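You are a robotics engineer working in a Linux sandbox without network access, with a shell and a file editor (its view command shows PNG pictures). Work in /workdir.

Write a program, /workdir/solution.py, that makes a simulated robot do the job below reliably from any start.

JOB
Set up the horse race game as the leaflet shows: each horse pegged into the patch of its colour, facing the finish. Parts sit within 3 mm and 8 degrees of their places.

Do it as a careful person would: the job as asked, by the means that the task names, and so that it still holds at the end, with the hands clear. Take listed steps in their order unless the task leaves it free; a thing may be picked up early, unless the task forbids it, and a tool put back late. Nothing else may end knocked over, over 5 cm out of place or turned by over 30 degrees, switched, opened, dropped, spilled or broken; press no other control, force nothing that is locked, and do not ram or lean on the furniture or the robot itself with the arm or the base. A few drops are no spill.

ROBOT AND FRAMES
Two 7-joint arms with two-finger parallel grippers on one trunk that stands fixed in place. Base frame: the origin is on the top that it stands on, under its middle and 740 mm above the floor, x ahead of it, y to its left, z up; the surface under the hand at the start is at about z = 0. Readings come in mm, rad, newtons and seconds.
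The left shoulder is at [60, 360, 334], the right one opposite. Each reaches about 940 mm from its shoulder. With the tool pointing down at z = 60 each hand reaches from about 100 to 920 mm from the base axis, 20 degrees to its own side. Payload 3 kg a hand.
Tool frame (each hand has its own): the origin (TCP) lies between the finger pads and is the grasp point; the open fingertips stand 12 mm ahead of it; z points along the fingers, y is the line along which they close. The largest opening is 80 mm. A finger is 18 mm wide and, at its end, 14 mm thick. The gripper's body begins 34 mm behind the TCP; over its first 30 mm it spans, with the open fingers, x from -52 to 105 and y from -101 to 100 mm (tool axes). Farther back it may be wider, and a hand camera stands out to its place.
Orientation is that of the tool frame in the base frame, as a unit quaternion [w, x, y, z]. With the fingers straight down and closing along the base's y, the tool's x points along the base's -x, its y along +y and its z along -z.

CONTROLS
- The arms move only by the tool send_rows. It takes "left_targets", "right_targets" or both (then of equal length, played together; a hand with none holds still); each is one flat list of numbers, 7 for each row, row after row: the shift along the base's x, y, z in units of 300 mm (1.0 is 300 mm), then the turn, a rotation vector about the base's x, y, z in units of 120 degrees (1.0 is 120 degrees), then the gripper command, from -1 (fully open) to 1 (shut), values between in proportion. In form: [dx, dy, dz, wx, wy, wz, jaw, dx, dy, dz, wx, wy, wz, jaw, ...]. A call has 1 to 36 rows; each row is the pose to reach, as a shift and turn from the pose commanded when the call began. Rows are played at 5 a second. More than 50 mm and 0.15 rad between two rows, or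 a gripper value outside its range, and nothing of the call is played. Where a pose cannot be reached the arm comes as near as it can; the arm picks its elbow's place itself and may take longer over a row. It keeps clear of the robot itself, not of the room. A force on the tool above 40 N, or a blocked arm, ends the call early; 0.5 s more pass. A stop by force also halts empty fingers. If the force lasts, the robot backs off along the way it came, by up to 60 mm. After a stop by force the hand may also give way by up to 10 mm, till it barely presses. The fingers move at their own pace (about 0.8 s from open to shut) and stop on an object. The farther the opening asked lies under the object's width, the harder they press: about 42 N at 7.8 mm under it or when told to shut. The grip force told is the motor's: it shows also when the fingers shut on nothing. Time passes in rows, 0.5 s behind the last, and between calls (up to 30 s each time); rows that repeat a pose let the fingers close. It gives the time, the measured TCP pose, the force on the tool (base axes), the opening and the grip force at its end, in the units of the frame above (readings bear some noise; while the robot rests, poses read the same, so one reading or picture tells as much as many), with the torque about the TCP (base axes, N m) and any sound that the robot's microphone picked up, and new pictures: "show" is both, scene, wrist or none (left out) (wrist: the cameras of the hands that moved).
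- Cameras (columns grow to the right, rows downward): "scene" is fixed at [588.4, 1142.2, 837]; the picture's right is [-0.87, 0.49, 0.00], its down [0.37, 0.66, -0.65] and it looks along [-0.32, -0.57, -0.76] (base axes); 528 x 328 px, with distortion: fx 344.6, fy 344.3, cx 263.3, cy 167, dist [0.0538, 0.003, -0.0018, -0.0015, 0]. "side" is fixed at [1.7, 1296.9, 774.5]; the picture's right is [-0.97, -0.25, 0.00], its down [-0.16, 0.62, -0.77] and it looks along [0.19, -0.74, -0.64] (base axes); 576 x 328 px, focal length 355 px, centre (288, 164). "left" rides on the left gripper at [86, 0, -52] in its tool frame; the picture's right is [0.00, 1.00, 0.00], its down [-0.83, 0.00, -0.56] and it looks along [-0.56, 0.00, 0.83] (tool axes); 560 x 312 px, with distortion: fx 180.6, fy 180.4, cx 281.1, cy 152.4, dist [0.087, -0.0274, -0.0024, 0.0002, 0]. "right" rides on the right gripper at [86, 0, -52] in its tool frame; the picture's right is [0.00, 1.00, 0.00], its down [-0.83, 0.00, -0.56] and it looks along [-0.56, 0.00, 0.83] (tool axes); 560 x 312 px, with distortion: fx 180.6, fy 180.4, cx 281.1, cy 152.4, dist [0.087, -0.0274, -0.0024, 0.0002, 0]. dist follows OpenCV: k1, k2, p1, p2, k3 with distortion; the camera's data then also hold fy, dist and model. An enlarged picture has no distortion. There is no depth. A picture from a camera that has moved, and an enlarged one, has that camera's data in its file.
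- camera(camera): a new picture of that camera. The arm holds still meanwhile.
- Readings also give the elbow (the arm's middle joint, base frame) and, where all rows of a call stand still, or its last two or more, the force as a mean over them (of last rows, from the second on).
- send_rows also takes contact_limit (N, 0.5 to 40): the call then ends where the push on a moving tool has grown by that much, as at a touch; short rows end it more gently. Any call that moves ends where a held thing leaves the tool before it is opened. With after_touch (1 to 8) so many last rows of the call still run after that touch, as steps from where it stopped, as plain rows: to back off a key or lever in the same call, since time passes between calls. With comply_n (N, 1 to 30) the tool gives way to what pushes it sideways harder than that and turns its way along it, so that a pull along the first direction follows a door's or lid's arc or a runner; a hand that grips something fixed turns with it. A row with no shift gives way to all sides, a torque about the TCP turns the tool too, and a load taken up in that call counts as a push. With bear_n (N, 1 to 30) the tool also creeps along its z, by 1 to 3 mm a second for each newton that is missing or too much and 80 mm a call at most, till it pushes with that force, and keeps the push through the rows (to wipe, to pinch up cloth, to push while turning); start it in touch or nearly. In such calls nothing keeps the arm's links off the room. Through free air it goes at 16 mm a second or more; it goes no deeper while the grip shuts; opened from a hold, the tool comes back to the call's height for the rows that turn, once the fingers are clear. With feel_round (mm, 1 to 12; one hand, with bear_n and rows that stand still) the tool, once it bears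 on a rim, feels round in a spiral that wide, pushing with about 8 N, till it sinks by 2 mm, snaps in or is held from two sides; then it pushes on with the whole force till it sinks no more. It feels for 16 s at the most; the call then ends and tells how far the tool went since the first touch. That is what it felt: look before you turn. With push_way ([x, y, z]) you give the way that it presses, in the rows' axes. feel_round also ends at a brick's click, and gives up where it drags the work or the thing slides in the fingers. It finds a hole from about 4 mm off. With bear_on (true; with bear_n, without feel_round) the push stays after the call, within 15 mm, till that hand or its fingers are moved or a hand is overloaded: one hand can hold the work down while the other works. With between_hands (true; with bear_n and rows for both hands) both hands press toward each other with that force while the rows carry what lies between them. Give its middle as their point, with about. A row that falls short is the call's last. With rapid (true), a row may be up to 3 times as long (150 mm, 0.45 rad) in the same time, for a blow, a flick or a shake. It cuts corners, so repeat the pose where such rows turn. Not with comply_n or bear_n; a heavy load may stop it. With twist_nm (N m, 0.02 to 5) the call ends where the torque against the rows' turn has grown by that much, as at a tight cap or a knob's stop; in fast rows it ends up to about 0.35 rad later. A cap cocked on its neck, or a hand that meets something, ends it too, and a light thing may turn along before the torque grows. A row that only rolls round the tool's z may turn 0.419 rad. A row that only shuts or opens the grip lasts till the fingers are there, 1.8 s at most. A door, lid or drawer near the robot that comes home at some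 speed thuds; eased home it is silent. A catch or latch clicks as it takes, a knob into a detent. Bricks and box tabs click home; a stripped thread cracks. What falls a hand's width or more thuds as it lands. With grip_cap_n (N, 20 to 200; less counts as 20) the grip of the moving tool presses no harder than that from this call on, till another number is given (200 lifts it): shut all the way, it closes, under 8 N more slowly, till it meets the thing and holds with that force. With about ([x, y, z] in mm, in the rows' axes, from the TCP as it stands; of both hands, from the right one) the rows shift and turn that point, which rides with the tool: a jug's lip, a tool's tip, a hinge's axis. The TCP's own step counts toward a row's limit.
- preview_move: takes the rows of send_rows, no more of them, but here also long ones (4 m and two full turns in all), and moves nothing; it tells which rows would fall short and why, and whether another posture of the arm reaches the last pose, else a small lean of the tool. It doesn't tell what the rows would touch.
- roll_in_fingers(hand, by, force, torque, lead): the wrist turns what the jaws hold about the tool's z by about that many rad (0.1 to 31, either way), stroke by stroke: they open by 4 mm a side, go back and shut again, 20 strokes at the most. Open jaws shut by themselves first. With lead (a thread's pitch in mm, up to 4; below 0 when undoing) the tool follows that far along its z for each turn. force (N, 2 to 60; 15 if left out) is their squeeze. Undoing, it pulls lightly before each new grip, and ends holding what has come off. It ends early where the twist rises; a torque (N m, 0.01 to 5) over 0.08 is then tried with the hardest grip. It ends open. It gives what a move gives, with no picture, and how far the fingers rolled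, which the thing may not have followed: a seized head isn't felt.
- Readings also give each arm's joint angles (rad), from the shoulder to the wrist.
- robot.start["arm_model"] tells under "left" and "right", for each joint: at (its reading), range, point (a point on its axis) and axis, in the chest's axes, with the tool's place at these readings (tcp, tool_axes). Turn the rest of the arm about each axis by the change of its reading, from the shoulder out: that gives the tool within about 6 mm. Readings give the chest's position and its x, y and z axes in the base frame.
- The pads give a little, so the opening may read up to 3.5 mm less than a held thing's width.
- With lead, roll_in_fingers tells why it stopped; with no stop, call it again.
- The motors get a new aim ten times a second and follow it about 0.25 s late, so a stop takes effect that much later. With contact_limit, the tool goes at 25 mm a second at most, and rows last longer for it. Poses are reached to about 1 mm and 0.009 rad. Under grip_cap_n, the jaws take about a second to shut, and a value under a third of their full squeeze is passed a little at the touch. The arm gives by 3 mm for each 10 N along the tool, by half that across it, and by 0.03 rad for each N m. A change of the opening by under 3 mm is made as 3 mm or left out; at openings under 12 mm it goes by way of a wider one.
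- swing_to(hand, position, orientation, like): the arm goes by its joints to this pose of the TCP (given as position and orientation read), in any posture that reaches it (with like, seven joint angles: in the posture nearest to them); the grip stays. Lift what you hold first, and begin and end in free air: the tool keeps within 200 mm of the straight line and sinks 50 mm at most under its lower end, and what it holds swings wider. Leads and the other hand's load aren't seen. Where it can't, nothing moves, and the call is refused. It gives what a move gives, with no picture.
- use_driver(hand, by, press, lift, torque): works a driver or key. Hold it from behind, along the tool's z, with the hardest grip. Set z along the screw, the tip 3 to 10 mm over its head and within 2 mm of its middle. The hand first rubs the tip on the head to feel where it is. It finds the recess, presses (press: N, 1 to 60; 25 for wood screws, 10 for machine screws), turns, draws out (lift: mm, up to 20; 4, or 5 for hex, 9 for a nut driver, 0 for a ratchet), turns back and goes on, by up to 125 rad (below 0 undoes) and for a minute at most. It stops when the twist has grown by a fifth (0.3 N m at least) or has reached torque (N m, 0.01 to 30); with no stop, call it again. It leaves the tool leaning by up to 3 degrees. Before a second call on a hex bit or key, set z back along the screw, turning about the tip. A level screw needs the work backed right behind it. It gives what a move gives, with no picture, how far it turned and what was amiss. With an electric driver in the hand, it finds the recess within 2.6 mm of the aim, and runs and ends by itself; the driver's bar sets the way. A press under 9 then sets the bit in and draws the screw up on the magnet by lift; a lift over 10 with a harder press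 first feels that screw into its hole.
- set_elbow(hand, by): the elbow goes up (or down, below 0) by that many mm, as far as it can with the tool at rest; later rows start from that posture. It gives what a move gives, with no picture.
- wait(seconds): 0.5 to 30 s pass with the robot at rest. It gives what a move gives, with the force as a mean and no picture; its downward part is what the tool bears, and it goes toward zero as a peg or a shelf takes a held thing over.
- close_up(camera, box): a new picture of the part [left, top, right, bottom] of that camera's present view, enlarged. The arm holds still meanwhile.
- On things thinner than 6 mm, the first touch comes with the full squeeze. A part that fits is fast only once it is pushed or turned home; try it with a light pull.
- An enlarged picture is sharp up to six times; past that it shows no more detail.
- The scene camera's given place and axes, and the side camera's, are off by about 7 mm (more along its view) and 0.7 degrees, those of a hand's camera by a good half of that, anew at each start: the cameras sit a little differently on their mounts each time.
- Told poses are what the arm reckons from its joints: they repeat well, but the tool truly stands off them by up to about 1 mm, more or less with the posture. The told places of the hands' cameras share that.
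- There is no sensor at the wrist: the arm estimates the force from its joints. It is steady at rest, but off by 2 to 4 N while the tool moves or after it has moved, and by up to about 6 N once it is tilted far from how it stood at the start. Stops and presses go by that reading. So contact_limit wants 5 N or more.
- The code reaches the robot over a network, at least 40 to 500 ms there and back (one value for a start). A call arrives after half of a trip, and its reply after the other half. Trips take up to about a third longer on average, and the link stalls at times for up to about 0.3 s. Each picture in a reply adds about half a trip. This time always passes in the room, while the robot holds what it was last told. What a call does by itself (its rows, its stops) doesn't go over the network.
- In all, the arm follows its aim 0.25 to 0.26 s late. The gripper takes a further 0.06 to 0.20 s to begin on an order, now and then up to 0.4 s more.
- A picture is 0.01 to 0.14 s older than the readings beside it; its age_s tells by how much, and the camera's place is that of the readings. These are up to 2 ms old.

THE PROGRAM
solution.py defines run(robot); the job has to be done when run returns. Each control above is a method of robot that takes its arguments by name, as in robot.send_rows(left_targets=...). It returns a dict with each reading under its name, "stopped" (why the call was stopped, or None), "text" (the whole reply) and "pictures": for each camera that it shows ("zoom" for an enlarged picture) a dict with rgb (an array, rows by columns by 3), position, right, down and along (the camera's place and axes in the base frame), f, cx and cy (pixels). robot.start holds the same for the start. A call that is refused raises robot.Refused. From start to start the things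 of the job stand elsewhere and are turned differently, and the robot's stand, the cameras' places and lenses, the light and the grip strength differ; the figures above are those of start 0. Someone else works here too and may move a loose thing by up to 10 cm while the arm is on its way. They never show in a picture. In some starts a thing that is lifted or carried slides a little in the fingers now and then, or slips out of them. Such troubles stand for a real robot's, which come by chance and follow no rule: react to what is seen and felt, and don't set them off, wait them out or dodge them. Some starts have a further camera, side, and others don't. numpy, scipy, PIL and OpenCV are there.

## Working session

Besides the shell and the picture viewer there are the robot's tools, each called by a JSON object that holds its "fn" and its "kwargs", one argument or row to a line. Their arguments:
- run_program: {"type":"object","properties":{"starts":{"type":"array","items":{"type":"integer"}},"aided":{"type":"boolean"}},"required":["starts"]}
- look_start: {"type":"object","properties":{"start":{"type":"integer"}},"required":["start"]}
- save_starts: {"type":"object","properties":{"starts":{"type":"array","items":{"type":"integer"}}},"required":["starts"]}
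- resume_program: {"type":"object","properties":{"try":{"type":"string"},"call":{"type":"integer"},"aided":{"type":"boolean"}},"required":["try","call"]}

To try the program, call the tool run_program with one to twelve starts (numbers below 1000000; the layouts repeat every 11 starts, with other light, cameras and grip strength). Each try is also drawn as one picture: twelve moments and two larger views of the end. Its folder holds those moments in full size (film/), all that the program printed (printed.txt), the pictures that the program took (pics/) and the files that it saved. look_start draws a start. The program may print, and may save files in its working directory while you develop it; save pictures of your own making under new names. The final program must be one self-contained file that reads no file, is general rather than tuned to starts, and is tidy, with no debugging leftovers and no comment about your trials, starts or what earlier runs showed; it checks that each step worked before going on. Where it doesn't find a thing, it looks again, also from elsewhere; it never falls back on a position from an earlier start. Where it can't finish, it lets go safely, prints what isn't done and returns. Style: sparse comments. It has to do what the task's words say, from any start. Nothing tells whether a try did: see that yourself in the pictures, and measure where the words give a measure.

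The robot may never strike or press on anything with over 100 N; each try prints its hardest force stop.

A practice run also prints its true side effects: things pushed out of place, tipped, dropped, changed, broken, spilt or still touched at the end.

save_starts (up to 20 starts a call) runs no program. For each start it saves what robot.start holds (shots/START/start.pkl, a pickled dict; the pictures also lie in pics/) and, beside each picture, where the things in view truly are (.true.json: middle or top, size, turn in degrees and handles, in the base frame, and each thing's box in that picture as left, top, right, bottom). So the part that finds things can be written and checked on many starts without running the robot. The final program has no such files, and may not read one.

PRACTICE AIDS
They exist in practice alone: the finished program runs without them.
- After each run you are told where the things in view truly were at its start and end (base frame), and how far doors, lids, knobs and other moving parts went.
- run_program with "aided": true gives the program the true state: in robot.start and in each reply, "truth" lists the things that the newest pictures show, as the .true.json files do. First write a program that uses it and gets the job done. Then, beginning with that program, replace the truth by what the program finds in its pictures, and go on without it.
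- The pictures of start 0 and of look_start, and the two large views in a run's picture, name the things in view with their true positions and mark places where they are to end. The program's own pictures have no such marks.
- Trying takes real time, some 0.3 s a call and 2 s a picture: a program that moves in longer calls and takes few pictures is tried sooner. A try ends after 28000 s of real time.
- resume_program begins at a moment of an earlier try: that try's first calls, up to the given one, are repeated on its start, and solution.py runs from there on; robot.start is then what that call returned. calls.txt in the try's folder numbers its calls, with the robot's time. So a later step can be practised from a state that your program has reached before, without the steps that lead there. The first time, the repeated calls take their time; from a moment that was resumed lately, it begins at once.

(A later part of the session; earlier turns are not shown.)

{"fn": "run_program", "kwargs": {
  "starts": [220,221,222,223,224,225,226,227,228,229,230]
}}

```text
start 220: the program ran to its end; ended at 787 s after 484 calls; force stops 0; side effects: none; picture: runs/026_start220/film.png
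truly, at the start (base frame, mm): race track board middle [319.0, 469.0, 11.0], turned -92.0 degrees; red horse middle [503.0, 848.0, 25.0], turned -177.0 degrees; blue horse middle [320.0, 925.0, 25.0], turned -27.0 degrees; yellow horse middle [109.0, 737.0, 25.0], turned 20.0 degrees; purple horse middle [131.0, 869.0, 25.0], turned -136.0 degrees; orange horse middle [459.0, 687.0, 25.0], turned -16.0 degrees; black horse middle [57.0, 604.0, 25.0], turned -25.0 degrees; white fence middle [112.0, 222.0, 5.0], turned 52.0 degrees; white fence middle [79.0, 110.0, 20.0], turned 110.0 degrees; white fence middle [359.0, 203.0, 30.0], turned -90.0 degrees; white fence middle [122.0, 536.0, 20.0], turned 86.0 degrees; striped post middle [459.0, 251.0, 58.0], turned -90.0 degrees; striped post middle [459.0, 203.0, 58.0], turned -90.0 degrees; little gold cup middle [459.0, 155.0, 35.0], turned -90.0 degrees; finish beam middle [349.0, 103.0, 13.0], turned -95.0 degrees; vanilla ring donut middle [399.0, 14.0, 18.0], turned -82.0 degrees
truly, at the end (base frame, mm): race track board middle [320.0, 468.0, 11.0], turned -92.0 degrees; red horse middle [414.0, 597.0, 37.0], turned -92.0 degrees; blue horse middle [376.0, 535.0, 37.0], turned -92.0 degrees; yellow horse middle [342.0, 599.0, 37.0], turned -91.0 degrees; purple horse middle [304.0, 536.0, 37.0], turned -92.0 degrees; orange horse middle [270.0, 601.0, 37.0], turned -91.0 degrees; black horse middle [232.0, 539.0, 37.0], turned -91.0 degrees; white fence middle [197.0, 448.0, 32.0], turned -92.0 degrees; white fence middle [202.0, 576.0, 32.0], turned 88.0 degrees; white fence middle [441.0, 440.0, 32.0], turned 88.0 degrees; white fence middle [445.0, 568.0, 32.0], turned -92.0 degrees; striped post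 middle [439.0, 348.0, 60.0], turned -95.0 degrees; striped post middle [195.0, 355.0, 60.0], turned -3.0 degrees; little gold cup middle [334.0, 310.0, 37.0], turned -78.0 degrees; finish beam middle [317.0, 352.0, 110.0], turned -92.0 degrees
The game is set up.

start 221: the program ran to its end; ended at 842 s after 438 calls; force stops 0; side effects: none; picture: runs/026_start221/film.png
truly, at the start (base frame, mm): race track board middle [361.0, 276.0, 11.0], turned -90.0 degrees; red horse middle [353.0, 211.0, 28.0], turned 156.0 degrees; blue horse middle [307.0, 754.0, 25.0], turned -60.0 degrees; yellow horse middle [467.0, 573.0, 25.0], turned 84.0 degrees; purple horse middle [162.0, 492.0, 25.0], turned -148.0 degrees; orange horse middle [464.0, 664.0, 25.0], turned 68.0 degrees; black horse middle [393.0, 682.0, 25.0], turned 173.0 degrees; white fence middle [216.0, -4.0, 30.0], turned -92.0 degrees; white fence middle [261.0, -5.0, 30.0], turned -92.0 degrees; white fence middle [123.0, -16.0, 20.0], turned 61.0 degrees; white fence middle [351.0, -9.0, 30.0], turned -92.0 degrees; striped post middle [408.0, 37.0, 58.0], turned -92.0 degrees; striped post middle [406.0, -11.0, 58.0], turned -92.0 degrees; little gold cup middle [547.0, 22.0, 25.0], turned 60.0 degrees; finish beam middle [347.0, -110.0, 13.0], turned -87.0 degrees; race game leaflet middle [620.0, 269.0, 133.0], turned -89.0 degrees
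truly, at the end (base frame, mm): race track board middle [360.0, 278.0, 11.0], turned -90.0 degrees; red horse middle [450.0, 409.0, 37.0], turned -90.0 degrees; blue horse middle [414.0, 346.0, 37.0], turned -90.0 degrees; yellow horse middle [378.0, 410.0, 37.0], turned -90.0 degrees; purple horse middle [342.0, 345.0, 37.0], turned -90.0 degrees; orange horse middle [306.0, 410.0, 37.0], turned -90.0 degrees; black horse middle [270.0, 345.0, 37.0], turned -90.0 degrees; white fence middle [238.0, 382.0, 32.0], turned 90.0 degrees; white fence middle [482.0, 254.0, 32.0], turned -90.0 degrees; white fence middle [238.0, 253.0, 32.0], turned -90.0 degrees; white fence middle [482.0, 381.0, 32.0], turned -90.0 degrees; striped post middle [482.0, 162.0, 60.0], turned -17.0 degrees; striped post middle [238.0, 161.0, 60.0], turned -162.0 degrees; little gold cup middle [378.0, 120.0, 37.0], turned 120.0 degrees; finish beam middle [361.0, 162.0, 110.0], turned 90.0 degrees
Setback: the fence did not go in
The game is set up.

start 222: the program ran to its end; ended at 842 s after 468 calls; force stops 0; side effects: none; picture: runs/026_start222/film.png
truly, at the start (base frame, mm): race track board middle [335.0, 180.0, 11.0], turned -90.0 degrees; red horse middle [531.0, 466.0, 25.0], turned -77.0 degrees; blue horse middle [476.0, 602.0, 25.0], turned -172.0 degrees; yellow horse middle [100.0, 173.0, 25.0], turned -136.0 degrees; purple horse middle [111.0, 570.0, 25.0], turned 3.0 degrees; orange horse middle [469.0, 404.0, 25.0], turned -43.0 degrees; black horse middle [378.0, 653.0, 25.0], turned -178.0 degrees; white fence middle [217.0, -130.0, 30.0], turned -54.0 degrees; white fence middle [129.0, -130.0, 20.0], turned -99.0 degrees; white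 fence middle [316.0, -101.0, 30.0], turned -94.0 degrees; white fence middle [361.0, -104.0, 30.0], turned -94.0 degrees; striped post middle [419.0, -60.0, 58.0], turned -94.0 degrees; striped post middle [416.0, -108.0, 58.0], turned -94.0 degrees; little gold cup middle [501.0, -107.0, 12.0], turned 93.0 degrees; finish beam middle [332.0, -210.0, 13.0], turned -92.0 degrees; race game leaflet middle [608.0, 142.0, 133.0], turned -88.0 degrees
truly, at the end (base frame, mm): race track board middle [335.0, 180.0, 11.0], turned -90.0 degrees; red horse middle [425.0, 312.0, 37.0], turned -90.0 degrees; blue horse middle [389.0, 248.0, 37.0], turned -90.0 degrees; yellow horse middle [353.0, 312.0, 37.0], turned -90.0 degrees; purple horse middle [317.0, 248.0, 37.0], turned -90.0 degrees; orange horse middle [281.0, 312.0, 37.0], turned -90.0 degrees; black horse middle [245.0, 247.0, 37.0], turned -90.0 degrees; white fence middle [213.0, 156.0, 32.0], turned -90.0 degrees; white fence middle [213.0, 284.0, 32.0], turned 90.0 degrees; white fence middle [457.0, 156.0, 32.0], turned -90.0 degrees; white fence middle [457.0, 284.0, 32.0], turned -90.0 degrees; striped post middle [457.0, 64.0, 60.0], turned -64.0 degrees; striped post middle [213.0, 63.0, 60.0], turned 147.0 degrees; little gold cup middle [353.0, 22.0, 37.0], turned 15.0 degrees; finish beam middle [336.0, 64.0, 110.0], turned -90.0 degrees
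Setback: the black horse slipped out
Setback: the left arm has no way there
The game is set up.

start 223: the program ran to its end; ended at 827 s after 478 calls; force stops 0; side effects: none; picture: runs/026_start223/film.png
truly, at the start (base frame, mm): race track board middle [333.0, 37.0, 11.0], turned -86.0 degrees; red horse middle [214.0, 466.0, 25.0], turned -81.0 degrees; blue horse middle [457.0, 278.0, 25.0], turned 90.0 degrees; yellow horse middle [279.0, 502.0, 25.0], turned 74.0 degrees; purple horse middle [58.0, 175.0, 25.0], turned 123.0 degrees; orange horse middle [500.0, 296.0, 25.0], turned -97.0 degrees; black horse middle [438.0, 505.0, 25.0], turned -158.0 degrees; white fence middle [225.0, -248.0, 30.0], turned -90.0 degrees; white fence middle [93.0, -128.0, 20.0], turned 95.0 degrees; white fence middle [315.0, -248.0, 30.0], turned -90.0 degrees; white fence middle [111.0, -207.0, 20.0], turned -1.0 degrees; striped post middle [415.0, -200.0, 58.0], turned -90.0 degrees; striped post middle [415.0, -248.0, 58.0], turned -90.0 degrees; little gold cup middle [516.0, -275.0, 25.0], turned 66.0 degrees; finish beam middle [357.0, -355.0, 13.0], turned -85.0 degrees; race game leaflet middle [615.0, 16.0, 133.0], turned -90.0 degrees
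truly, at the end (base frame, mm): race track board middle [332.0, 34.0, 11.0], turned -86.0 degrees; red horse middle [412.0, 172.0, 37.0], turned -85.0 degrees; blue horse middle [381.0, 106.0, 37.0], turned -86.0 degrees; yellow horse middle [341.0, 167.0, 37.0], turned -86.0 degrees; purple horse middle [309.0, 101.0, 37.0], turned -85.0 degrees; orange horse middle [268.0, 161.0, 37.0], turned -86.0 degrees; black horse middle [238.0, 95.0, 37.0], turned -86.0 degrees; white fence middle [456.0, 20.0, 32.0], turned -86.0 degrees; white fence middle [203.0, 128.0, 32.0], turned -86.0 degrees; white fence middle [446.0, 147.0, 32.0], turned -86.0 degrees; white fence middle [213.0, 1.0, 32.0], turned -85.0 degrees; striped post middle [463.0, -72.0, 60.0], turned -101.0 degrees; striped post middle [220.0, -91.0, 60.0], turned 94.0 degrees; little gold cup middle [362.0, -122.0, 37.0], turned -160.0 degrees; finish beam middle [341.0, -82.0, 110.0], turned 94.0 degrees
Setback: the fence slipped out
Setback: the post slipped out
The game is set up.

start 224: the program ran to its end; ended at 630 s after 407 calls; force stops 0; side effects: none; picture: runs/026_start224/film.png
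truly, at the start (base frame, mm): race track board middle [310.0, 385.0, 11.0], turned -91.0 degrees; red horse middle [527.0, 663.0, 25.0], turned -47.0 degrees; blue horse middle [157.0, 776.0, 25.0], turned -36.0 degrees; yellow horse middle [250.0, 637.0, 35.0], turned -90.0 degrees; purple horse middle [484.0, 814.0, 25.0], turned -153.0 degrees; orange horse middle [59.0, 637.0, 25.0], turned -143.0 degrees; black horse middle [377.0, 809.0, 25.0], turned 11.0 degrees; white fence middle [225.0, 102.0, 30.0], turned -90.0 degrees; white fence middle [270.0, 102.0, 30.0], turned -90.0 degrees; white fence middle [315.0, 102.0, 30.0], turned -90.0 degrees; white fence middle [549.0, 97.0, 20.0], turned 47.0 degrees; striped post middle [415.0, 150.0, 58.0], turned -90.0 degrees; striped post middle [415.0, 102.0, 58.0], turned -90.0 degrees; little gold cup middle [129.0, 180.0, 25.0], turned 147.0 degrees; finish beam middle [274.0, -6.0, 13.0], turned -89.0 degrees; vanilla ring donut middle [399.0, -86.0, 18.0], turned -82.0 degrees
truly, at the end (base frame, mm): race track board middle [309.0, 385.0, 11.0], turned -91.0 degrees; red horse middle [401.0, 516.0, 37.0], turned -91.0 degrees; blue horse middle [364.0, 453.0, 37.0], turned -91.0 degrees; yellow horse middle [329.0, 517.0, 37.0], turned -91.0 degrees; purple horse middle [292.0, 454.0, 37.0], turned -91.0 degrees; orange horse middle [257.0, 518.0, 37.0], turned -91.0 degrees; black horse middle [220.0, 454.0, 37.0], turned -91.0 degrees; white fence middle [189.0, 491.0, 32.0], turned 89.0 degrees; white fence middle [186.0, 363.0, 32.0], turned -91.0 degrees; white fence middle [433.0, 487.0, 32.0], turned -91.0 degrees; white fence middle [431.0, 359.0, 32.0], turned -91.0 degrees; striped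 post middle [429.0, 267.0, 60.0], turned -163.0 degrees; striped post middle [185.0, 271.0, 60.0], turned -4.0 degrees; little gold cup middle [325.0, 227.0, 37.0], turned 161.0 degrees; finish beam middle [308.0, 270.0, 110.0], turned -91.0 degrees
The game is set up.

start 225: the program ran to its end; ended at 903 s after 511 calls; force stops 0; side effects: none; picture: runs/026_start225/film.png
truly, at the start (base frame, mm): race track board middle [343.0, 383.0, 11.0], turned -89.0 degrees; red horse middle [83.0, 662.0, 25.0], turned -25.0 degrees; blue horse middle [512.0, 700.0, 25.0], turned 83.0 degrees; yellow horse middle [460.0, 629.0, 25.0], turned 163.0 degrees; purple horse middle [182.0, 675.0, 6.0], turned 164.0 degrees; orange horse middle [63.0, 496.0, 25.0], turned -127.0 degrees; black horse middle [353.0, 827.0, 25.0], turned -46.0 degrees; white fence middle [216.0, 72.0, 30.0], turned 125.0 degrees; white fence middle [270.0, 102.0, 30.0], turned -90.0 degrees; white fence middle [328.0, 179.0, 20.0], turned -179.0 degrees; white fence middle [360.0, 102.0, 30.0], turned -90.0 degrees; striped post middle [415.0, 150.0, 58.0], turned -90.0 degrees; striped post middle [415.0, 102.0, 58.0], turned -90.0 degrees; little gold cup middle [519.0, 115.0, 25.0], turned -154.0 degrees; finish beam middle [271.0, -6.0, 13.0], turned -89.0 degrees; vanilla ring donut middle [399.0, -86.0, 18.0], turned -82.0 degrees
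truly, at the end (base frame, mm): race track board middle [343.0, 383.0, 11.0], turned -89.0 degrees; red horse middle [430.0, 518.0, 37.0], turned -89.0 degrees; blue horse middle [395.0, 452.0, 37.0], turned -89.0 degrees; yellow horse middle [358.0, 516.0, 37.0], turned -89.0 degrees; purple horse middle [323.0, 451.0, 37.0], turned -89.0 degrees; orange horse middle [286.0, 514.0, 37.0], turned -89.0 degrees; black horse middle [252.0, 449.0, 37.0], turned -89.0 degrees; white fence middle [221.0, 357.0, 32.0], turned 91.0 degrees; white fence middle [219.0, 484.0, 32.0], turned 91.0 degrees; white fence middle [463.0, 491.0, 32.0], turned -88.0 degrees; white fence middle [466.0, 362.0, 32.0], turned 91.0 degrees; striped post middle [468.0, 270.0, 60.0], turned -179.0 degrees; striped post middle [224.0, 264.0, 60.0], turned -44.0 degrees; little gold cup middle [365.0, 226.0, 37.0], turned 102.0 degrees; finish beam middle [347.0, 268.0, 110.0], turned -89.0 degrees
Setback: the fence did not go in
The game is set up.

start 226: the program ran to its end; ended at 802 s after 450 calls; force stops 0; side effects: none; picture: runs/026_start226/film.png
truly, at the start (base frame, mm): race track board middle [325.0, 272.0, 11.0], turned -91.0 degrees; red horse middle [330.0, 749.0, 25.0], turned 58.0 degrees; blue horse middle [512.0, 582.0, 25.0], turned 6.0 degrees; yellow horse middle [218.0, 723.0, 25.0], turned 168.0 degrees; purple horse middle [78.0, 539.0, 25.0], turned 92.0 degrees; orange horse middle [169.0, 498.0, 25.0], turned -139.0 degrees; black horse middle [519.0, 642.0, 25.0], turned 111.0 degrees; white fence middle [72.0, 194.0, 20.0], turned -38.0 degrees; white fence middle [117.0, 28.0, 20.0], turned 41.0 degrees; white fence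 middle [322.0, -10.0, 30.0], turned -88.0 degrees; white fence middle [367.0, -8.0, 30.0], turned -88.0 degrees; striped post middle [420.0, 42.0, 58.0], turned -88.0 degrees; striped post middle [422.0, -6.0, 58.0], turned -88.0 degrees; little gold cup middle [72.0, -72.0, 25.0], turned -29.0 degrees; finish beam middle [466.0, -113.0, 13.0], turned 91.0 degrees; race game leaflet middle [586.0, 332.0, 133.0], turned -90.0 degrees
truly, at the end (base frame, mm): race track board middle [326.0, 272.0, 11.0], turned -91.0 degrees; red horse middle [419.0, 402.0, 37.0], turned -92.0 degrees; blue horse middle [381.0, 339.0, 37.0], turned -91.0 degrees; yellow horse middle [347.0, 404.0, 37.0], turned -91.0 degrees; purple horse middle [309.0, 341.0, 37.0], turned -91.0 degrees; orange horse middle [275.0, 405.0, 37.0], turned -92.0 degrees; black horse middle [237.0, 343.0, 37.0], turned -92.0 degrees; white fence middle [206.0, 379.0, 32.0], turned 89.0 degrees; white fence middle [203.0, 251.0, 32.0], turned -92.0 degrees; white fence middle [447.0, 246.0, 32.0], turned -92.0 degrees; white fence middle [450.0, 373.0, 32.0], turned -92.0 degrees; striped post middle [445.0, 154.0, 60.0], turned -163.0 degrees; striped post middle [201.0, 160.0, 60.0], turned -89.0 degrees; little gold cup middle [340.0, 114.0, 37.0], turned 29.0 degrees; finish beam middle [324.0, 157.0, 110.0], turned -91.0 degrees
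The game is set up.

start 227: the program ran to its end; ended at 1795 s after 848 calls; force stops 0; side effects: none; picture: runs/026_start227/film.png
truly, at the start (base frame, mm): race track board middle [335.0, 380.0, 11.0], turned -90.0 degrees; red horse middle [480.0, 681.0, 25.0], turned -138.0 degrees; blue horse middle [124.0, 643.0, 25.0], turned 101.0 degrees; yellow horse middle [471.0, 625.0, 25.0], turned -10.0 degrees; purple horse middle [135.0, 491.0, 25.0], turned -30.0 degrees; orange horse middle [400.0, 637.0, 35.0], turned -90.0 degrees; black horse middle [178.0, 647.0, 6.0], turned 148.0 degrees; white fence middle [240.0, 117.0, 30.0], turned -96.0 degrees; white fence middle [285.0, 112.0, 30.0], turned -96.0 degrees; white fence middle [111.0, 142.0, 20.0], turned 42.0 degrees; white fence middle [375.0, 103.0, 30.0], turned -96.0 degrees; striped post middle [434.0, 146.0, 58.0], turned -96.0 degrees; striped post middle [430.0, 98.0, 58.0], turned -96.0 degrees; little gold cup middle [516.0, 105.0, 25.0], turned 85.0 degrees; finish beam middle [335.0, -4.0, 13.0], turned -90.0 degrees; race game leaflet middle [607.0, 381.0, 133.0], turned -94.0 degrees
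truly, at the end (base frame, mm): race track board middle [336.0, 380.0, 11.0], turned -90.0 degrees; red horse middle [426.0, 512.0, 37.0], turned -90.0 degrees; blue horse middle [390.0, 448.0, 37.0], turned -90.0 degrees; yellow horse middle [354.0, 512.0, 37.0], turned -90.0 degrees; purple horse middle [318.0, 448.0, 37.0], turned -90.0 degrees; orange horse middle [282.0, 512.0, 37.0], turned -90.0 degrees; black horse middle [246.0, 449.0, 37.0], turned -90.0 degrees; white fence middle [214.0, 484.0, 32.0], turned 90.0 degrees; white fence middle [457.0, 356.0, 32.0], turned -90.0 degrees; white fence middle [213.0, 357.0, 32.0], turned -90.0 degrees; white fence middle [458.0, 484.0, 32.0], turned -90.0 degrees; striped post middle [457.0, 264.0, 60.0], turned 135.0 degrees; striped post middle [213.0, 264.0, 60.0], turned -51.0 degrees; little gold cup middle [353.0, 222.0, 37.0], turned 120.0 degrees; finish beam middle [335.0, 264.0, 110.0], turned -90.0 degrees
Setback: the black horse was not handed over
Setback: the black horse was not handed over
Setback: the black horse was not handed over
Setback: the left arm has no way there
Setback: the right arm has no way there
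Setback: the fence was missed
Setback: the fence did not go in
The game is set up.

start 228: the program ran to its end; ended at 999 s after 557 calls; force stops 0; side effects: none; picture: runs/026_start228/film.png
truly, at the start (base frame, mm): race track board middle [341.0, -512.0, 11.0], turned -92.0 degrees; red horse middle [325.0, -263.0, 35.0], turned -90.0 degrees; blue horse middle [475.0, -77.0, 25.0], turned -66.0 degrees; yellow horse middle [137.0, -238.0, 25.0], turned 24.0 degrees; purple horse middle [138.0, -473.0, 25.0], turned -153.0 degrees; orange horse middle [206.0, -82.0, 25.0], turned -10.0 degrees; black horse middle [544.0, -174.0, 25.0], turned -173.0 degrees; white fence middle [225.0, -798.0, 30.0], turned -90.0 degrees; white fence middle [270.0, -798.0, 30.0], turned -90.0 degrees; white fence middle [116.0, -595.0, 20.0], turned -84.0 degrees; white fence middle [130.0, -774.0, 20.0], turned 31.0 degrees; striped post middle [415.0, -750.0, 58.0], turned -90.0 degrees; striped post middle [415.0, -798.0, 58.0], turned -90.0 degrees; little gold cup middle [469.0, -748.0, 25.0], turned -119.0 degrees; finish beam middle [375.0, -908.0, 13.0], turned -89.0 degrees; fence block middle [325.0, -798.0, 10.0], turned -90.0 degrees
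truly, at the end (base frame, mm): race track board middle [339.0, -511.0, 11.0], turned -91.0 degrees; red horse middle [432.0, -381.0, 37.0], turned -91.0 degrees; blue horse middle [394.0, -444.0, 37.0], turned -91.0 degrees; yellow horse middle [360.0, -379.0, 37.0], turned -91.0 degrees; purple horse middle [323.0, -442.0, 37.0], turned -91.0 degrees; orange horse middle [288.0, -378.0, 37.0], turned -91.0 degrees; black horse middle [251.0, -441.0, 37.0], turned -91.0 degrees; white fence middle [219.0, -404.0, 32.0], turned -91.0 degrees; white fence middle [460.0, -537.0, 32.0], turned 89.0 degrees; white fence middle [463.0, -410.0, 32.0], turned -91.0 degrees; white fence middle [216.0, -532.0, 32.0], turned 89.0 degrees; striped post middle [458.0, -629.0, 60.0], turned 44.0 degrees; striped post middle [214.0, -624.0, 60.0], turned 74.0 degrees; little gold cup middle [353.0, -669.0, 37.0], turned -135.0 degrees; finish beam middle [336.0, -627.0, 110.0], turned -91.0 degrees
Setback: the fence did not go in
Setback: the right arm has no way there
The game is set up.

start 229: the program ran to its end; ended at 843 s after 422 calls; force stops 0; side effects: none; picture: runs/026_start229/film.png
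truly, at the start (base frame, mm): race track board middle [339.0, 478.0, 11.0], turned -93.0 degrees; red horse middle [150.0, 493.0, 25.0], turned 53.0 degrees; blue horse middle [301.0, 939.0, 25.0], turned -119.0 degrees; yellow horse middle [130.0, 828.0, 25.0], turned -157.0 degrees; purple horse middle [93.0, 645.0, 25.0], turned -3.0 degrees; orange horse middle [466.0, 715.0, 25.0], turned 111.0 degrees; black horse middle [554.0, 812.0, 25.0], turned 54.0 degrees; white fence middle [225.0, 202.0, 30.0], turned -90.0 degrees; white fence middle [270.0, 202.0, 30.0], turned -90.0 degrees; white fence middle [566.0, 179.0, 20.0], turned -141.0 degrees; white fence middle [360.0, 202.0, 30.0], turned -90.0 degrees; striped post middle [415.0, 250.0, 58.0], turned -90.0 degrees; striped post middle [415.0, 202.0, 58.0], turned -90.0 degrees; little gold cup middle [119.0, 229.0, 25.0], turned 120.0 degrees; finish beam middle [389.0, 87.0, 13.0], turned -88.0 degrees; vanilla ring donut middle [399.0, 14.0, 18.0], turned -82.0 degrees
truly, at the end (base frame, mm): race track board middle [339.0, 477.0, 11.0], turned -93.0 degrees; red horse middle [435.0, 605.0, 37.0], turned -92.0 degrees; blue horse middle [396.0, 543.0, 37.0], turned -93.0 degrees; yellow horse middle [363.0, 609.0, 37.0], turned -93.0 degrees; purple horse middle [324.0, 547.0, 37.0], turned -93.0 degrees; orange horse middle [292.0, 612.0, 37.0], turned -92.0 degrees; black horse middle [253.0, 550.0, 37.0], turned -93.0 degrees; white fence middle [223.0, 587.0, 32.0], turned 87.0 degrees; white fence middle [216.0, 460.0, 32.0], turned 87.0 degrees; white fence middle [459.0, 448.0, 32.0], turned -93.0 degrees; white fence middle [466.0, 576.0, 32.0], turned -93.0 degrees; striped post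 middle [212.0, 368.0, 60.0], turned -2.0 degrees; striped post middle [455.0, 356.0, 60.0], turned -93.0 degrees; little gold cup middle [349.0, 319.0, 37.0], turned 101.0 degrees; finish beam middle [334.0, 362.0, 110.0], turned -93.0 degrees
The game is set up.

start 230: the program ran to its end; ended at 692 s after 422 calls; force stops 0; side effects: none; picture: runs/026_start230/film.png
truly, at the start (base frame, mm): race track board middle [318.0, -27.0, 11.0], turned -90.0 degrees; red horse middle [83.0, 177.0, 25.0], turned 109.0 degrees; blue horse middle [475.0, 347.0, 25.0], turned -62.0 degrees; yellow horse middle [135.0, 166.0, 25.0], turned 102.0 degrees; purple horse middle [299.0, 317.0, 35.0], turned -90.0 degrees; orange horse middle [373.0, 231.0, 35.0], turned -90.0 degrees; black horse middle [302.0, 410.0, 25.0], turned 33.0 degrees; white fence middle [225.0, -298.0, 30.0], turned -90.0 degrees; white fence middle [80.0, -191.0, 20.0], turned 100.0 degrees; white fence middle [315.0, -298.0, 30.0], turned -90.0 degrees; white fence middle [577.0, -256.0, 20.0], turned -125.0 degrees; striped post middle [415.0, -250.0, 58.0], turned -90.0 degrees; striped post middle [415.0, -298.0, 58.0], turned -90.0 degrees; little gold cup middle [493.0, -331.0, 11.0], turned 77.0 degrees; finish beam middle [273.0, -408.0, 13.0], turned -94.0 degrees; race game leaflet middle [605.0, 29.0, 133.0], turned -92.0 degrees
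truly, at the end (base frame, mm): race track board middle [316.0, -26.0, 11.0], turned -90.0 degrees; red horse middle [407.0, 105.0, 37.0], turned -90.0 degrees; blue horse middle [371.0, 42.0, 37.0], turned -90.0 degrees; yellow horse middle [335.0, 106.0, 37.0], turned -90.0 degrees; purple horse middle [299.0, 42.0, 37.0], turned -91.0 degrees; orange horse middle [263.0, 106.0, 37.0], turned -90.0 degrees; black horse middle [227.0, 42.0, 37.0], turned -90.0 degrees; white fence middle [194.0, -50.0, 32.0], turned 90.0 degrees; white fence middle [195.0, 78.0, 32.0], turned 90.0 degrees; white fence middle [438.0, -50.0, 32.0], turned 90.0 degrees; white fence middle [439.0, 77.0, 32.0], turned -90.0 degrees; striped post middle [438.0, -143.0, 60.0], turned -134.0 degrees; striped post middle [194.0, -142.0, 60.0], turned 45.0 degrees; little gold cup middle [333.0, -185.0, 37.0], turned -91.0 degrees; finish beam middle [317.0, -142.0, 110.0], turned -90.0 degrees; chocolate ring donut middle [241.0, -644.0, 18.0], turned 169.0 degrees
The game is set up.
```

```bash
cd /workdir && ls runs/026_start227 && for s in 221 222 223 225 227 228; do echo "##### $s"; grep -E "===|HALT|NO WAY|HUNT|SHOVE|found|SOUND|REFUSED|SET ASIDE|MAKE ROOM| end" runs/026_start$s/log.txt | cut -c1-170 | grep -v "===" ; done
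```

```text
calls.txt
film
film.png
log.txt
pics
printed.txt
rec.pkl
snap.pkl
solution.py
##### 221
 164  310.2   71   REFUSED swing_to left [270.2 344.  108.3] it found no way there; nothing moved
 187  349.5   74   REFUSED swing_to left [305.9 407.4 104. ] it found no way there; nothing moved
 204  376.5   77   REFUSED swing_to left [156.5 486.9 207.2] it found no way there; nothing moved
 219  410.1   83   REFUSED swing_to left [341.3 336.9 109.4] it found no way there; nothing moved
 259  481.9   95 HALT in place the fence did not go in
 318  586.7  113 HUNT fence
 328  600.6  163  found fence [123.4 -15.5  20. ] tilt 0 0 
 438  842.1  199 end
##### 222
 151  268.4   80 HALT in place the black horse slipped out
 151  268.4   80 HUNT black horse
 165  282.2   95  found black horse [252.2 676.8   9.6] tilt 92 0 
 189  340.9  101   REFUSED swing_to right [244.3 250.1 104.8] it found no way there; nothing moved
 191  340.9  102   REFUSED swing_to right [309.4 230.8 264.5] it found no way there; nothing moved
 217  392.3  104   REFUSED swing_to left [281.3 311.3 104. ] it found no way there; nothing moved
 220  395.0  105   REFUSED swing_to left [281.3 311.3 104. ] it found no way there; nothing moved
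 224  401.0  105   REFUSED swing_to left [281.3 311.3 104. ] it found no way there; nothing moved
 227  402.9  105   REFUSED swing_to left [281.3 311.3 104. ] it found no way there; nothing moved
 228  402.9  105 HALT in place the left arm has no way there
 229  402.9  108   REFUSED swing_to left [344.3 382.6 123.2] it found no way there; nothing moved
 233  416.3  109   REFUSED swing_to left [344.5 372.3 125.1] it found no way there; nothing moved
 236  418.9  109   REFUSED swing_to left [450.  342.7 163.2] it found no way there; nothing moved
 320  573.3  149   REFUSED swing_to right [ 131.5 -105.1  103.2] it found no way there; nothing moved
 468  842.1  196 end
##### 223
 228  362.8   79 HALT in pick the fence slipped out
 228  362.8   79 HUNT fence
 238  368.7   91  found fence [ 225.6 -248.8   30. ] tilt 0 0 
 262  413.8   96   REFUSED swing_to right [  94.  -151.3   95. ] it found no way there; nothing moved
 272  427.3   98   REFUSED swing_to right [ 170.3 -120.   124.3] it found no way there; nothing moved
 275  430.7   99   REFUSED swing_to right [202.4 155.1 218. ] it found no way there; nothing moved
 296  489.6  108   REFUSED swing_to right [407.   38.6 198.3] it found no way there; nothing moved
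 298  489.6  108   REFUSED swing_to right [407.   38.6 243.3] it found no way there; nothing moved
 422  740.5  157 HALT in place the post slipped out
 422  740.5  157 HUNT post
 432  746.1  159  found post [463.  -73.1  61.1] tilt 0 0 
 478  826.7  177 end
##### 225
 129  193.6   72   REFUSED swing_to left [357.4 515.7 103.8] it found no way there; nothing moved
 283  437.5   99   REFUSED swing_to left [525.  265.6 185.2] it found no way there; nothing moved
 286  442.9   99   REFUSED swing_to left [461.4 464.2 116.2] it found no way there; nothing moved
 350  549.7  113 HALT in place the fence did not go in
 351  549.7  114   REFUSED swing_to left [189.5 390.  391.4] it found no way there; nothing moved
 393  662.9  140   REFUSED swing_to right [553.8 181.6 251.7] it found no way there; nothing moved
 395  662.9  147   REFUSED swing_to right [427.4 322.8 298.8] it found no way there; nothing moved
 398  687.7  155   REFUSED swing_to right [223.6 302.7 119.6] it found no way there; nothing moved
 402  697.2  155   REFUSED swing_to right [223.6 302.7 119.6] it found no way there; nothing moved
 511  902.7  201 end
##### 227
  99  189.8   72   REFUSED swing_to left [229.9 519.9 117.5] it found no way there; nothing moved
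 161  316.8   90 HALT in hand_over the black horse was not handed over
 178  352.8   94 HALT in hand_over the black horse was not handed over
 184  366.9   98   REFUSED swing_to left [307.  255.8 219.4] it found no way there; nothing moved
 187  373.4   98   REFUSED swing_to left [270.5 257.6 186.8] it found no way there; nothing moved
 202  401.8   99 HALT in hand_over the black horse was not handed over
 206  415.8  155 HALT in hand_over the left arm has no way there
 206  415.8  155 SET ASIDE
 207  415.8  161   REFUSED swing_to left [338.7 385.8 236. ] it found no way there; nothing moved
 210  452.5  161   REFUSED swing_to left [436.1 484.5 211.7] it found no way there; nothing moved
 217  467.1  162 HUNT black horse
 225  475.5  165  found black horse [507.5 690.9   6.3] tilt 93 0 
 281  593.0  237 HALT in place the right arm has no way there
 351  752.5  256   REFUSED swing_to left [280.4 511.2 103.8] it found no way there; nothing moved
 354  755.6  256   REFUSED swing_to left [280.4 511.2 103.8] it found no way there; nothing moved
 376  797.7  267   REFUSED swing_to left [465.3 751.5 416.3] it found no way there; nothing moved
 380  809.9  267   REFUSED swing_to left [489.  661.2 153. ] it found no way there; nothing moved
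 385  818.0  268   REFUSED swing_to left [316.  446.9 103.9] it found no way there; nothing moved
 432  892.2  279 HALT in pick the fence was missed
 432  892.2  279 HUNT fence
 442  898.9  281  found fence [456.1 482.9  32.4] tilt 0 0 
 472  950.5  286 HALT in place the fence did not go in
 543 1091.3  317 HUNT fence
 555 1103.2  345  found fence [214.2 483.1  32. ] tilt 0 0 
 594 1221.7  384   REFUSED swing_to left [255.4 208.1 130.5] it found no way there; nothing moved
 598 1228.3  385   REFUSED swing_to left [210.9 306.5 113. ] it found no way there; nothing moved
 621 1276.9  402   REFUSED swing_to right [210.3 307.6 125.6] it found no way there; nothing moved
 624 1287.5  403   REFUSED swing_to right [210.3 307.6 125.6] it found no way there; nothing moved
 631 1308.0  415   REFUSED swing_to right [526.7 259.2 253.8] it found no way there; nothing moved
 634 1315.2  415   REFUSED swing_to right [273.1 265.3 189.4] it found no way there; nothing moved
 652 1356.7  422   REFUSED swing_to left [212.5 306.9 156.2] it found no way there; nothing moved
 655 1359.4  423   REFUSED swing_to left [212.5 306.9 431.2] it found no way there; nothing moved
 691 1433.6  446  plan cup [524.5  99.6  11.6] NO WAY
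 691 1433.6  446 MAKE ROOM cup [524.5  99.6  11.6]
 691 1433.6  464 SHOVE cup [524.5  99.6  11.6] left tilt 0 [576.5  85.4  15. ] [-28.9   7.9   0. ]
 704 1488.6  466 HUNT cup
 714 1495.7  486  found cup [504.8 107.9  11.7] tilt 87 0 
 714 1495.7  495  plan cup [504.8 107.9  11.7] NO WAY
 714 1495.7  495 MAKE ROOM cup [504.8 107.9  11.7]
 714 1495.7  512 SHOVE cup [504.8 107.9  11.7] left tilt 0 [508.3  66.   15. ] [-2.5 29.9  0. ]
 723 1542.9  513 HUNT cup
 733 1552.9  524  found cup [504.3 118.   11.7] tilt 87 1 
 848 1795.1  574 end
##### 228
  73  127.2   60   REFUSED swing_to right [ 147.7 -233.8   94. ] it found no way there; nothing moved
 220  367.8   89   REFUSED swing_to right [ 472.2 -732.   419.3] it found no way there; nothing moved
 224  377.2   90   REFUSED swing_to right [ 493.5 -656.9  161. ] it found no way there; nothing moved
 328  591.3  154 HUNT fence
 343  607.6  164  found fence [ 218.2 -399.4   26. ] tilt 90 0 
 343  607.6  196  plan fence [ 130.5 -774.    20. ] NO WAY
 397  731.9  215 HALT in place the fence did not go in
 399  738.6  222   REFUSED swing_to right [ 480.  -462.2  384.2] it found no way there; nothing moved
 410  763.4  224   REFUSED swing_to right [ 214.7 -457.9  160.3] it found no way there; nothing moved
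 415  774.0  226   REFUSED swing_to right [ 214.7 -457.9  160.3] it found no way there; nothing moved
 420  784.9  228   REFUSED swing_to right [ 214.7 -457.9  160.3] it found no way there; nothing moved
 426  796.6  230   REFUSED swing_to right [ 214.7 -457.9  160.3] it found no way there; nothing moved
 432  808.1  233   REFUSED swing_to right [ 214.7 -457.9  160.3] it found no way there; nothing moved
 438  819.6  235   REFUSED swing_to right [ 214.7 -457.9  160.3] it found no way there; nothing moved
 444  831.2  237   REFUSED swing_to right [ 214.7 -457.9  160.3] it found no way there; nothing moved
 446  834.0  237 HALT in place the right arm has no way there
 557  999.2  274 end
```

View /workdir/runs/026_start227/film.png

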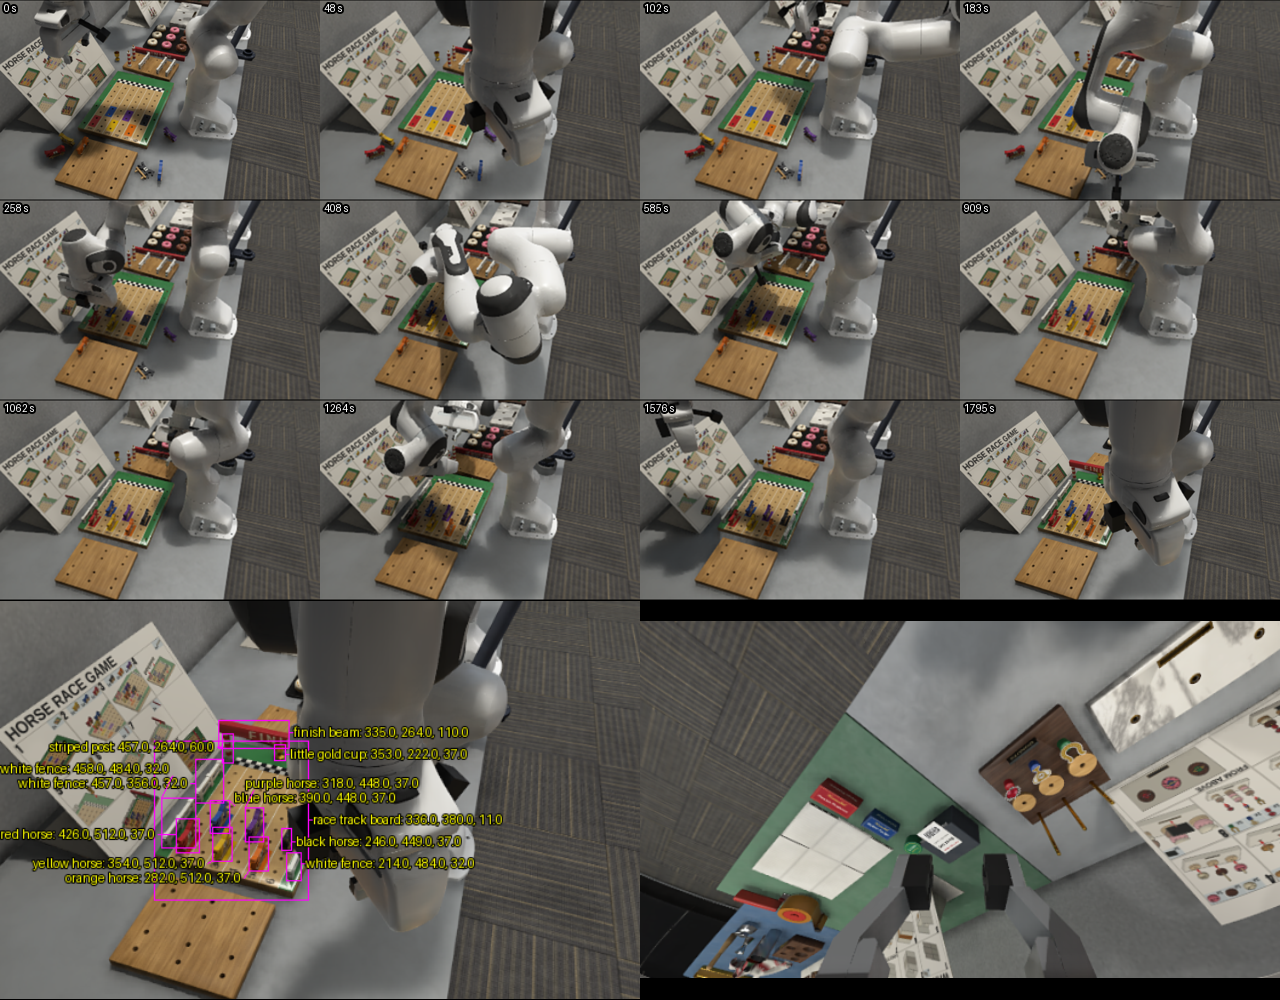

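```bash
cd /workdir && awk '$1>=135 && $1<=285' runs/026_start227/log.txt | cut -c1-250 | grep -v "search\|tour"
```

```text
 135  258.0   80     seat red horse True True 0.57 0.57 0.50 0.37 
 135  258.0   80 ===  black horse [-68. -90.   0.]
 135  258.0   83  plan black horse [178.2 644.7   6.3] 21.8 [l c2.3 tilt3 roll3 at[ -3. -13.  15.] w30+14] <meet [309. 306. 187.] w50> <meet [297. 291. 182.] w10> [l c3.5 tilt45 roll0 at[-13.  -0.  26.] w10+7]
 135  258.0   83   pick
 142  275.1   85     fit inspect horse 0.68 [-0.6  1.6  0.1 -0.  -0.  -0.2] yaw 147.4 tilt 93.0 
 144  280.9   85    closed True 31.7 30.5
 146  282.3   85     gauge 0.70 0.70 0.70 0.70 0.70 0.70 0.70 0.70 n8 0.70  [-0.3  1.2 -0.2] [0.4 0.1 1. ] tilt 92.7 
 146  282.3   88  plan black horse [179.1 647.8  66.6] 15.3 <meet [310. 306. 186.] w50> <meet [297. 291. 182.] w10> [l c3.5 tilt45 roll0 at[-13.  -0.  26.] w10+7]
 146  282.3   88   hand_over
 156  306.0   90     gauge 0.71 0.71 0.71 0.71 0.71 0.71 0.71 0.71 n8 0.71  [-0.4  1.2 -0.2] [0.4 0.1 1.1] tilt 107.0 
 157  306.0   90     fit hand_over horse 0.83 [ 0.4 -0.6  0.9  0.2  0.1  0.4] yaw -35.3 tilt 107.1 
 160  313.8   90    closed False 64.1 50
 161  316.8   90 HALT in hand_over the black horse was not handed over
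 161  316.8   93  plan black horse [303.4 294.7 189.3] 15.3 <meet [393. 311. 183.] w50> <meet [395. 291. 182.] w10> [l c3.5 tilt45 roll0 at[-13.  -0.  26.] w10+7]
 161  316.8   93   hand_over
 173  342.1   94     gauge 0.70 0.71 0.70 0.71 0.71 0.71 0.71 0.71 n8 0.71  [-0.4  1.2 -0.2] [0.2 0.4 1.4] tilt 140.9 
 174  342.1   94     fit hand_over horse 0.78 [ 1.2 -0.5  0.1  0.3  0.2  0.4] yaw -0.2 tilt 141.0 
 177  349.8   94    closed False 64.1 50
 178  352.8   94 HALT in hand_over the black horse was not handed over
 178  352.8   98  plan black horse [396.4 298.4 184.4] 15.3 <meet [389. 210. 183.] w50> <meet [477. 291. 252.] w10> [l c3.5 tilt45 roll0 at[-13.  -0.  26.] w10+7]
 178  352.8   98   hand_over
 184  366.9   98   REFUSED swing_to left [307.  255.8 219.4] it found no way there; nothing moved
 187  373.4   98   REFUSED swing_to left [270.5 257.6 186.8] it found no way there; nothing moved
 197  390.5   99     gauge 0.64 0.66 0.64 0.65 0.65 0.53 0.66 0.64 n8 0.66  [-0.6  1.1  0.1] [0.3 0.3 1.5] tilt 169.5 
 198  390.5   99     fit hand_over horse 0.83 [ 1.4 -0.5 -0.3  0.3  0.1  0.2] yaw -0.0 tilt 169.3 
 201  398.8   99    closed False 64.1 50
 202  401.8   99 HALT in hand_over the black horse was not handed over
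 202  401.8  103  plan black horse [392.  197.  182.1] 15.3 <meet [481. 314. 257.] w50> <meet [477. 291. 252.] w10> [l c3.5 tilt45 roll0 at[-13.  -0.  26.] w10+7]
 202  401.8  103   hand_over
 206  415.8  155 HALT in hand_over the left arm has no way there
 206  415.8  155 SET ASIDE
 207  415.8  161   REFUSED swing_to left [338.7 385.8 236. ] it found no way there; nothing moved
 210  452.5  161   REFUSED swing_to left [436.1 484.5 211.7] it found no way there; nothing moved
 215  464.3  162    rows l 3 [509.5 696.7  18.6] F [1.8 0.7 0.4] w 31.7  the force on the tool changed by as much as was a
 217  467.1  162 HUNT black horse
 225  475.5  163     seat black horse False False 0.00 0.00 0.00 0.00 
 225  475.5  165 stock; missing [] True
 225  475.5  165  found black horse [507.5 690.9   6.3] tilt 93 0 
 225  475.5  168  plan black horse [507.5 690.9   6.3] 17.7 [l c0.5 tilt3 roll0 at[-0. -8. -1.] w50+14] <meet [303. 318. 184.] w10> [r c9.3 tilt31 roll-8 at[ 4.  0. 29.] w10+7]
 225  475.5  168   pick
 229  486.8  169     fit inspect horse 0.73 [ 0.4  0.2  0.   0.   0.  -0. ] yaw -74.1 tilt 93.0 
 231  492.7  169    closed True 49.3 50
 233  494.1  169     gauge 0.75 0.75 0.75 0.75 0.75 0.75 0.75 0.75 n8 0.75  [ 0.1 -0.1  0. ] [0.1 0.1 0.3] tilt 93.1 
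 233  494.1  172  plan black horse [508.4 692.1  66.9] 15.6 <meet [304. 318. 184.] w10> [r c9.3 tilt31 roll-8 at[ 4.  0. 29.] w10+7]
 233  494.1  172   hand_over
 241  512.4  173     gauge 0.74 0.74 0.74 0.74 0.47 0.74 0.48 0.74 n8 0.74  [ 0.1 -0.1 -0. ] [ 0.3 -0.   0.3] tilt 54.4 
 242  512.4  173     fit hand_over horse 0.67 [ 0.2 -1.   0.2 -0.2  0.1 -0.1] yaw 165.9 tilt 54.3 
 244  519.2  173    closed True 10.1 10
 248  527.3  173     gauge 0.77 0.75 0.75 0.72 0.76 0.71 0.77 0.69 n8 0.77  [ 0.5 -0.1  0.6] [ 0.3 -0.2  0.4] tilt 55.0 
 248  527.3  177  plan black horse [299.2 300.4 186.9] 21.0 <meet [395. 291. 198.] w50> <meet [385. 316. 182.] w10> [r c9.3 tilt31 roll-8 at[ 4.  0. 29.] w10+7]
 248  527.3  177   hand_over
 255  541.3  178     gauge 0.80 0.81 0.81 0.75 0.81 0.81 0.76 0.68 n8 0.81  [ 0.4 -0.1  0.8] [ 0.4 -0.2  0.4] tilt 63.2 
 256  541.3  178     fit hand_over horse 0.77 [-0.1 -0.2 -0.3 -0.  -0.   0.1] yaw -160.0 tilt 63.2 
 258  547.5  178    closed True 52.9 50
 265  562.7  179     gauge 0.78 0.64 0.67 0.64 0.67 0.63 0.68 0.62 n8 0.78  [0.1 1.6 0.2] [ 0.2 -0.4  0.1] tilt 63.0 
 265  562.7  182  plan black horse [394.6 304.9 189.8] 15.5 <meet [384. 315. 183.] w10> [r c9.3 tilt31 roll-8 at[ 4.  0. 29.] w10+7]
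 265  562.7  182   hand_over
 274  579.5  183     gauge 0.76 0.63 0.65 0.63 0.65 0.60 0.66 0.77 n8 0.77  [0.1 1.6 0.2] [ 0.2 -0.4  0.1] tilt 63.0 
 275  579.5  183     fit hand_over horse 0.69 [ 1.1 -1.6  0.4 -0.4  0.1 -0. ] yaw -160.8 tilt 62.8 
 277  585.4  183    closed True 10.1 10
 281  593.0  184     gauge 0.79 0.81 0.74 0.74 0.81 0.81 0.76 0.74 n8 0.81  [-1.4 -0.1  0.6] [ 0.4 -0.1  0.5] tilt 63.5 
 281  593.0  184  plan black horse [392.1 302.7 188.5] 9.4 [r c9.4 tilt31 roll-7 at[ 3. -0. 31.] w11+7]
 281  593.0  184   place
 281  593.0  237 HALT in place the right arm has no way there
 281  593.0  241  plan black horse [392.1 302.7 188.5] 23.6 <meet [396. 291. 198.] w50> <meet [385. 316. 182.] w10> [r c11.9 tilt31 roll8 at[ 4. -0. 29.] w10+7]
 281  593.0  241   hand_over
```

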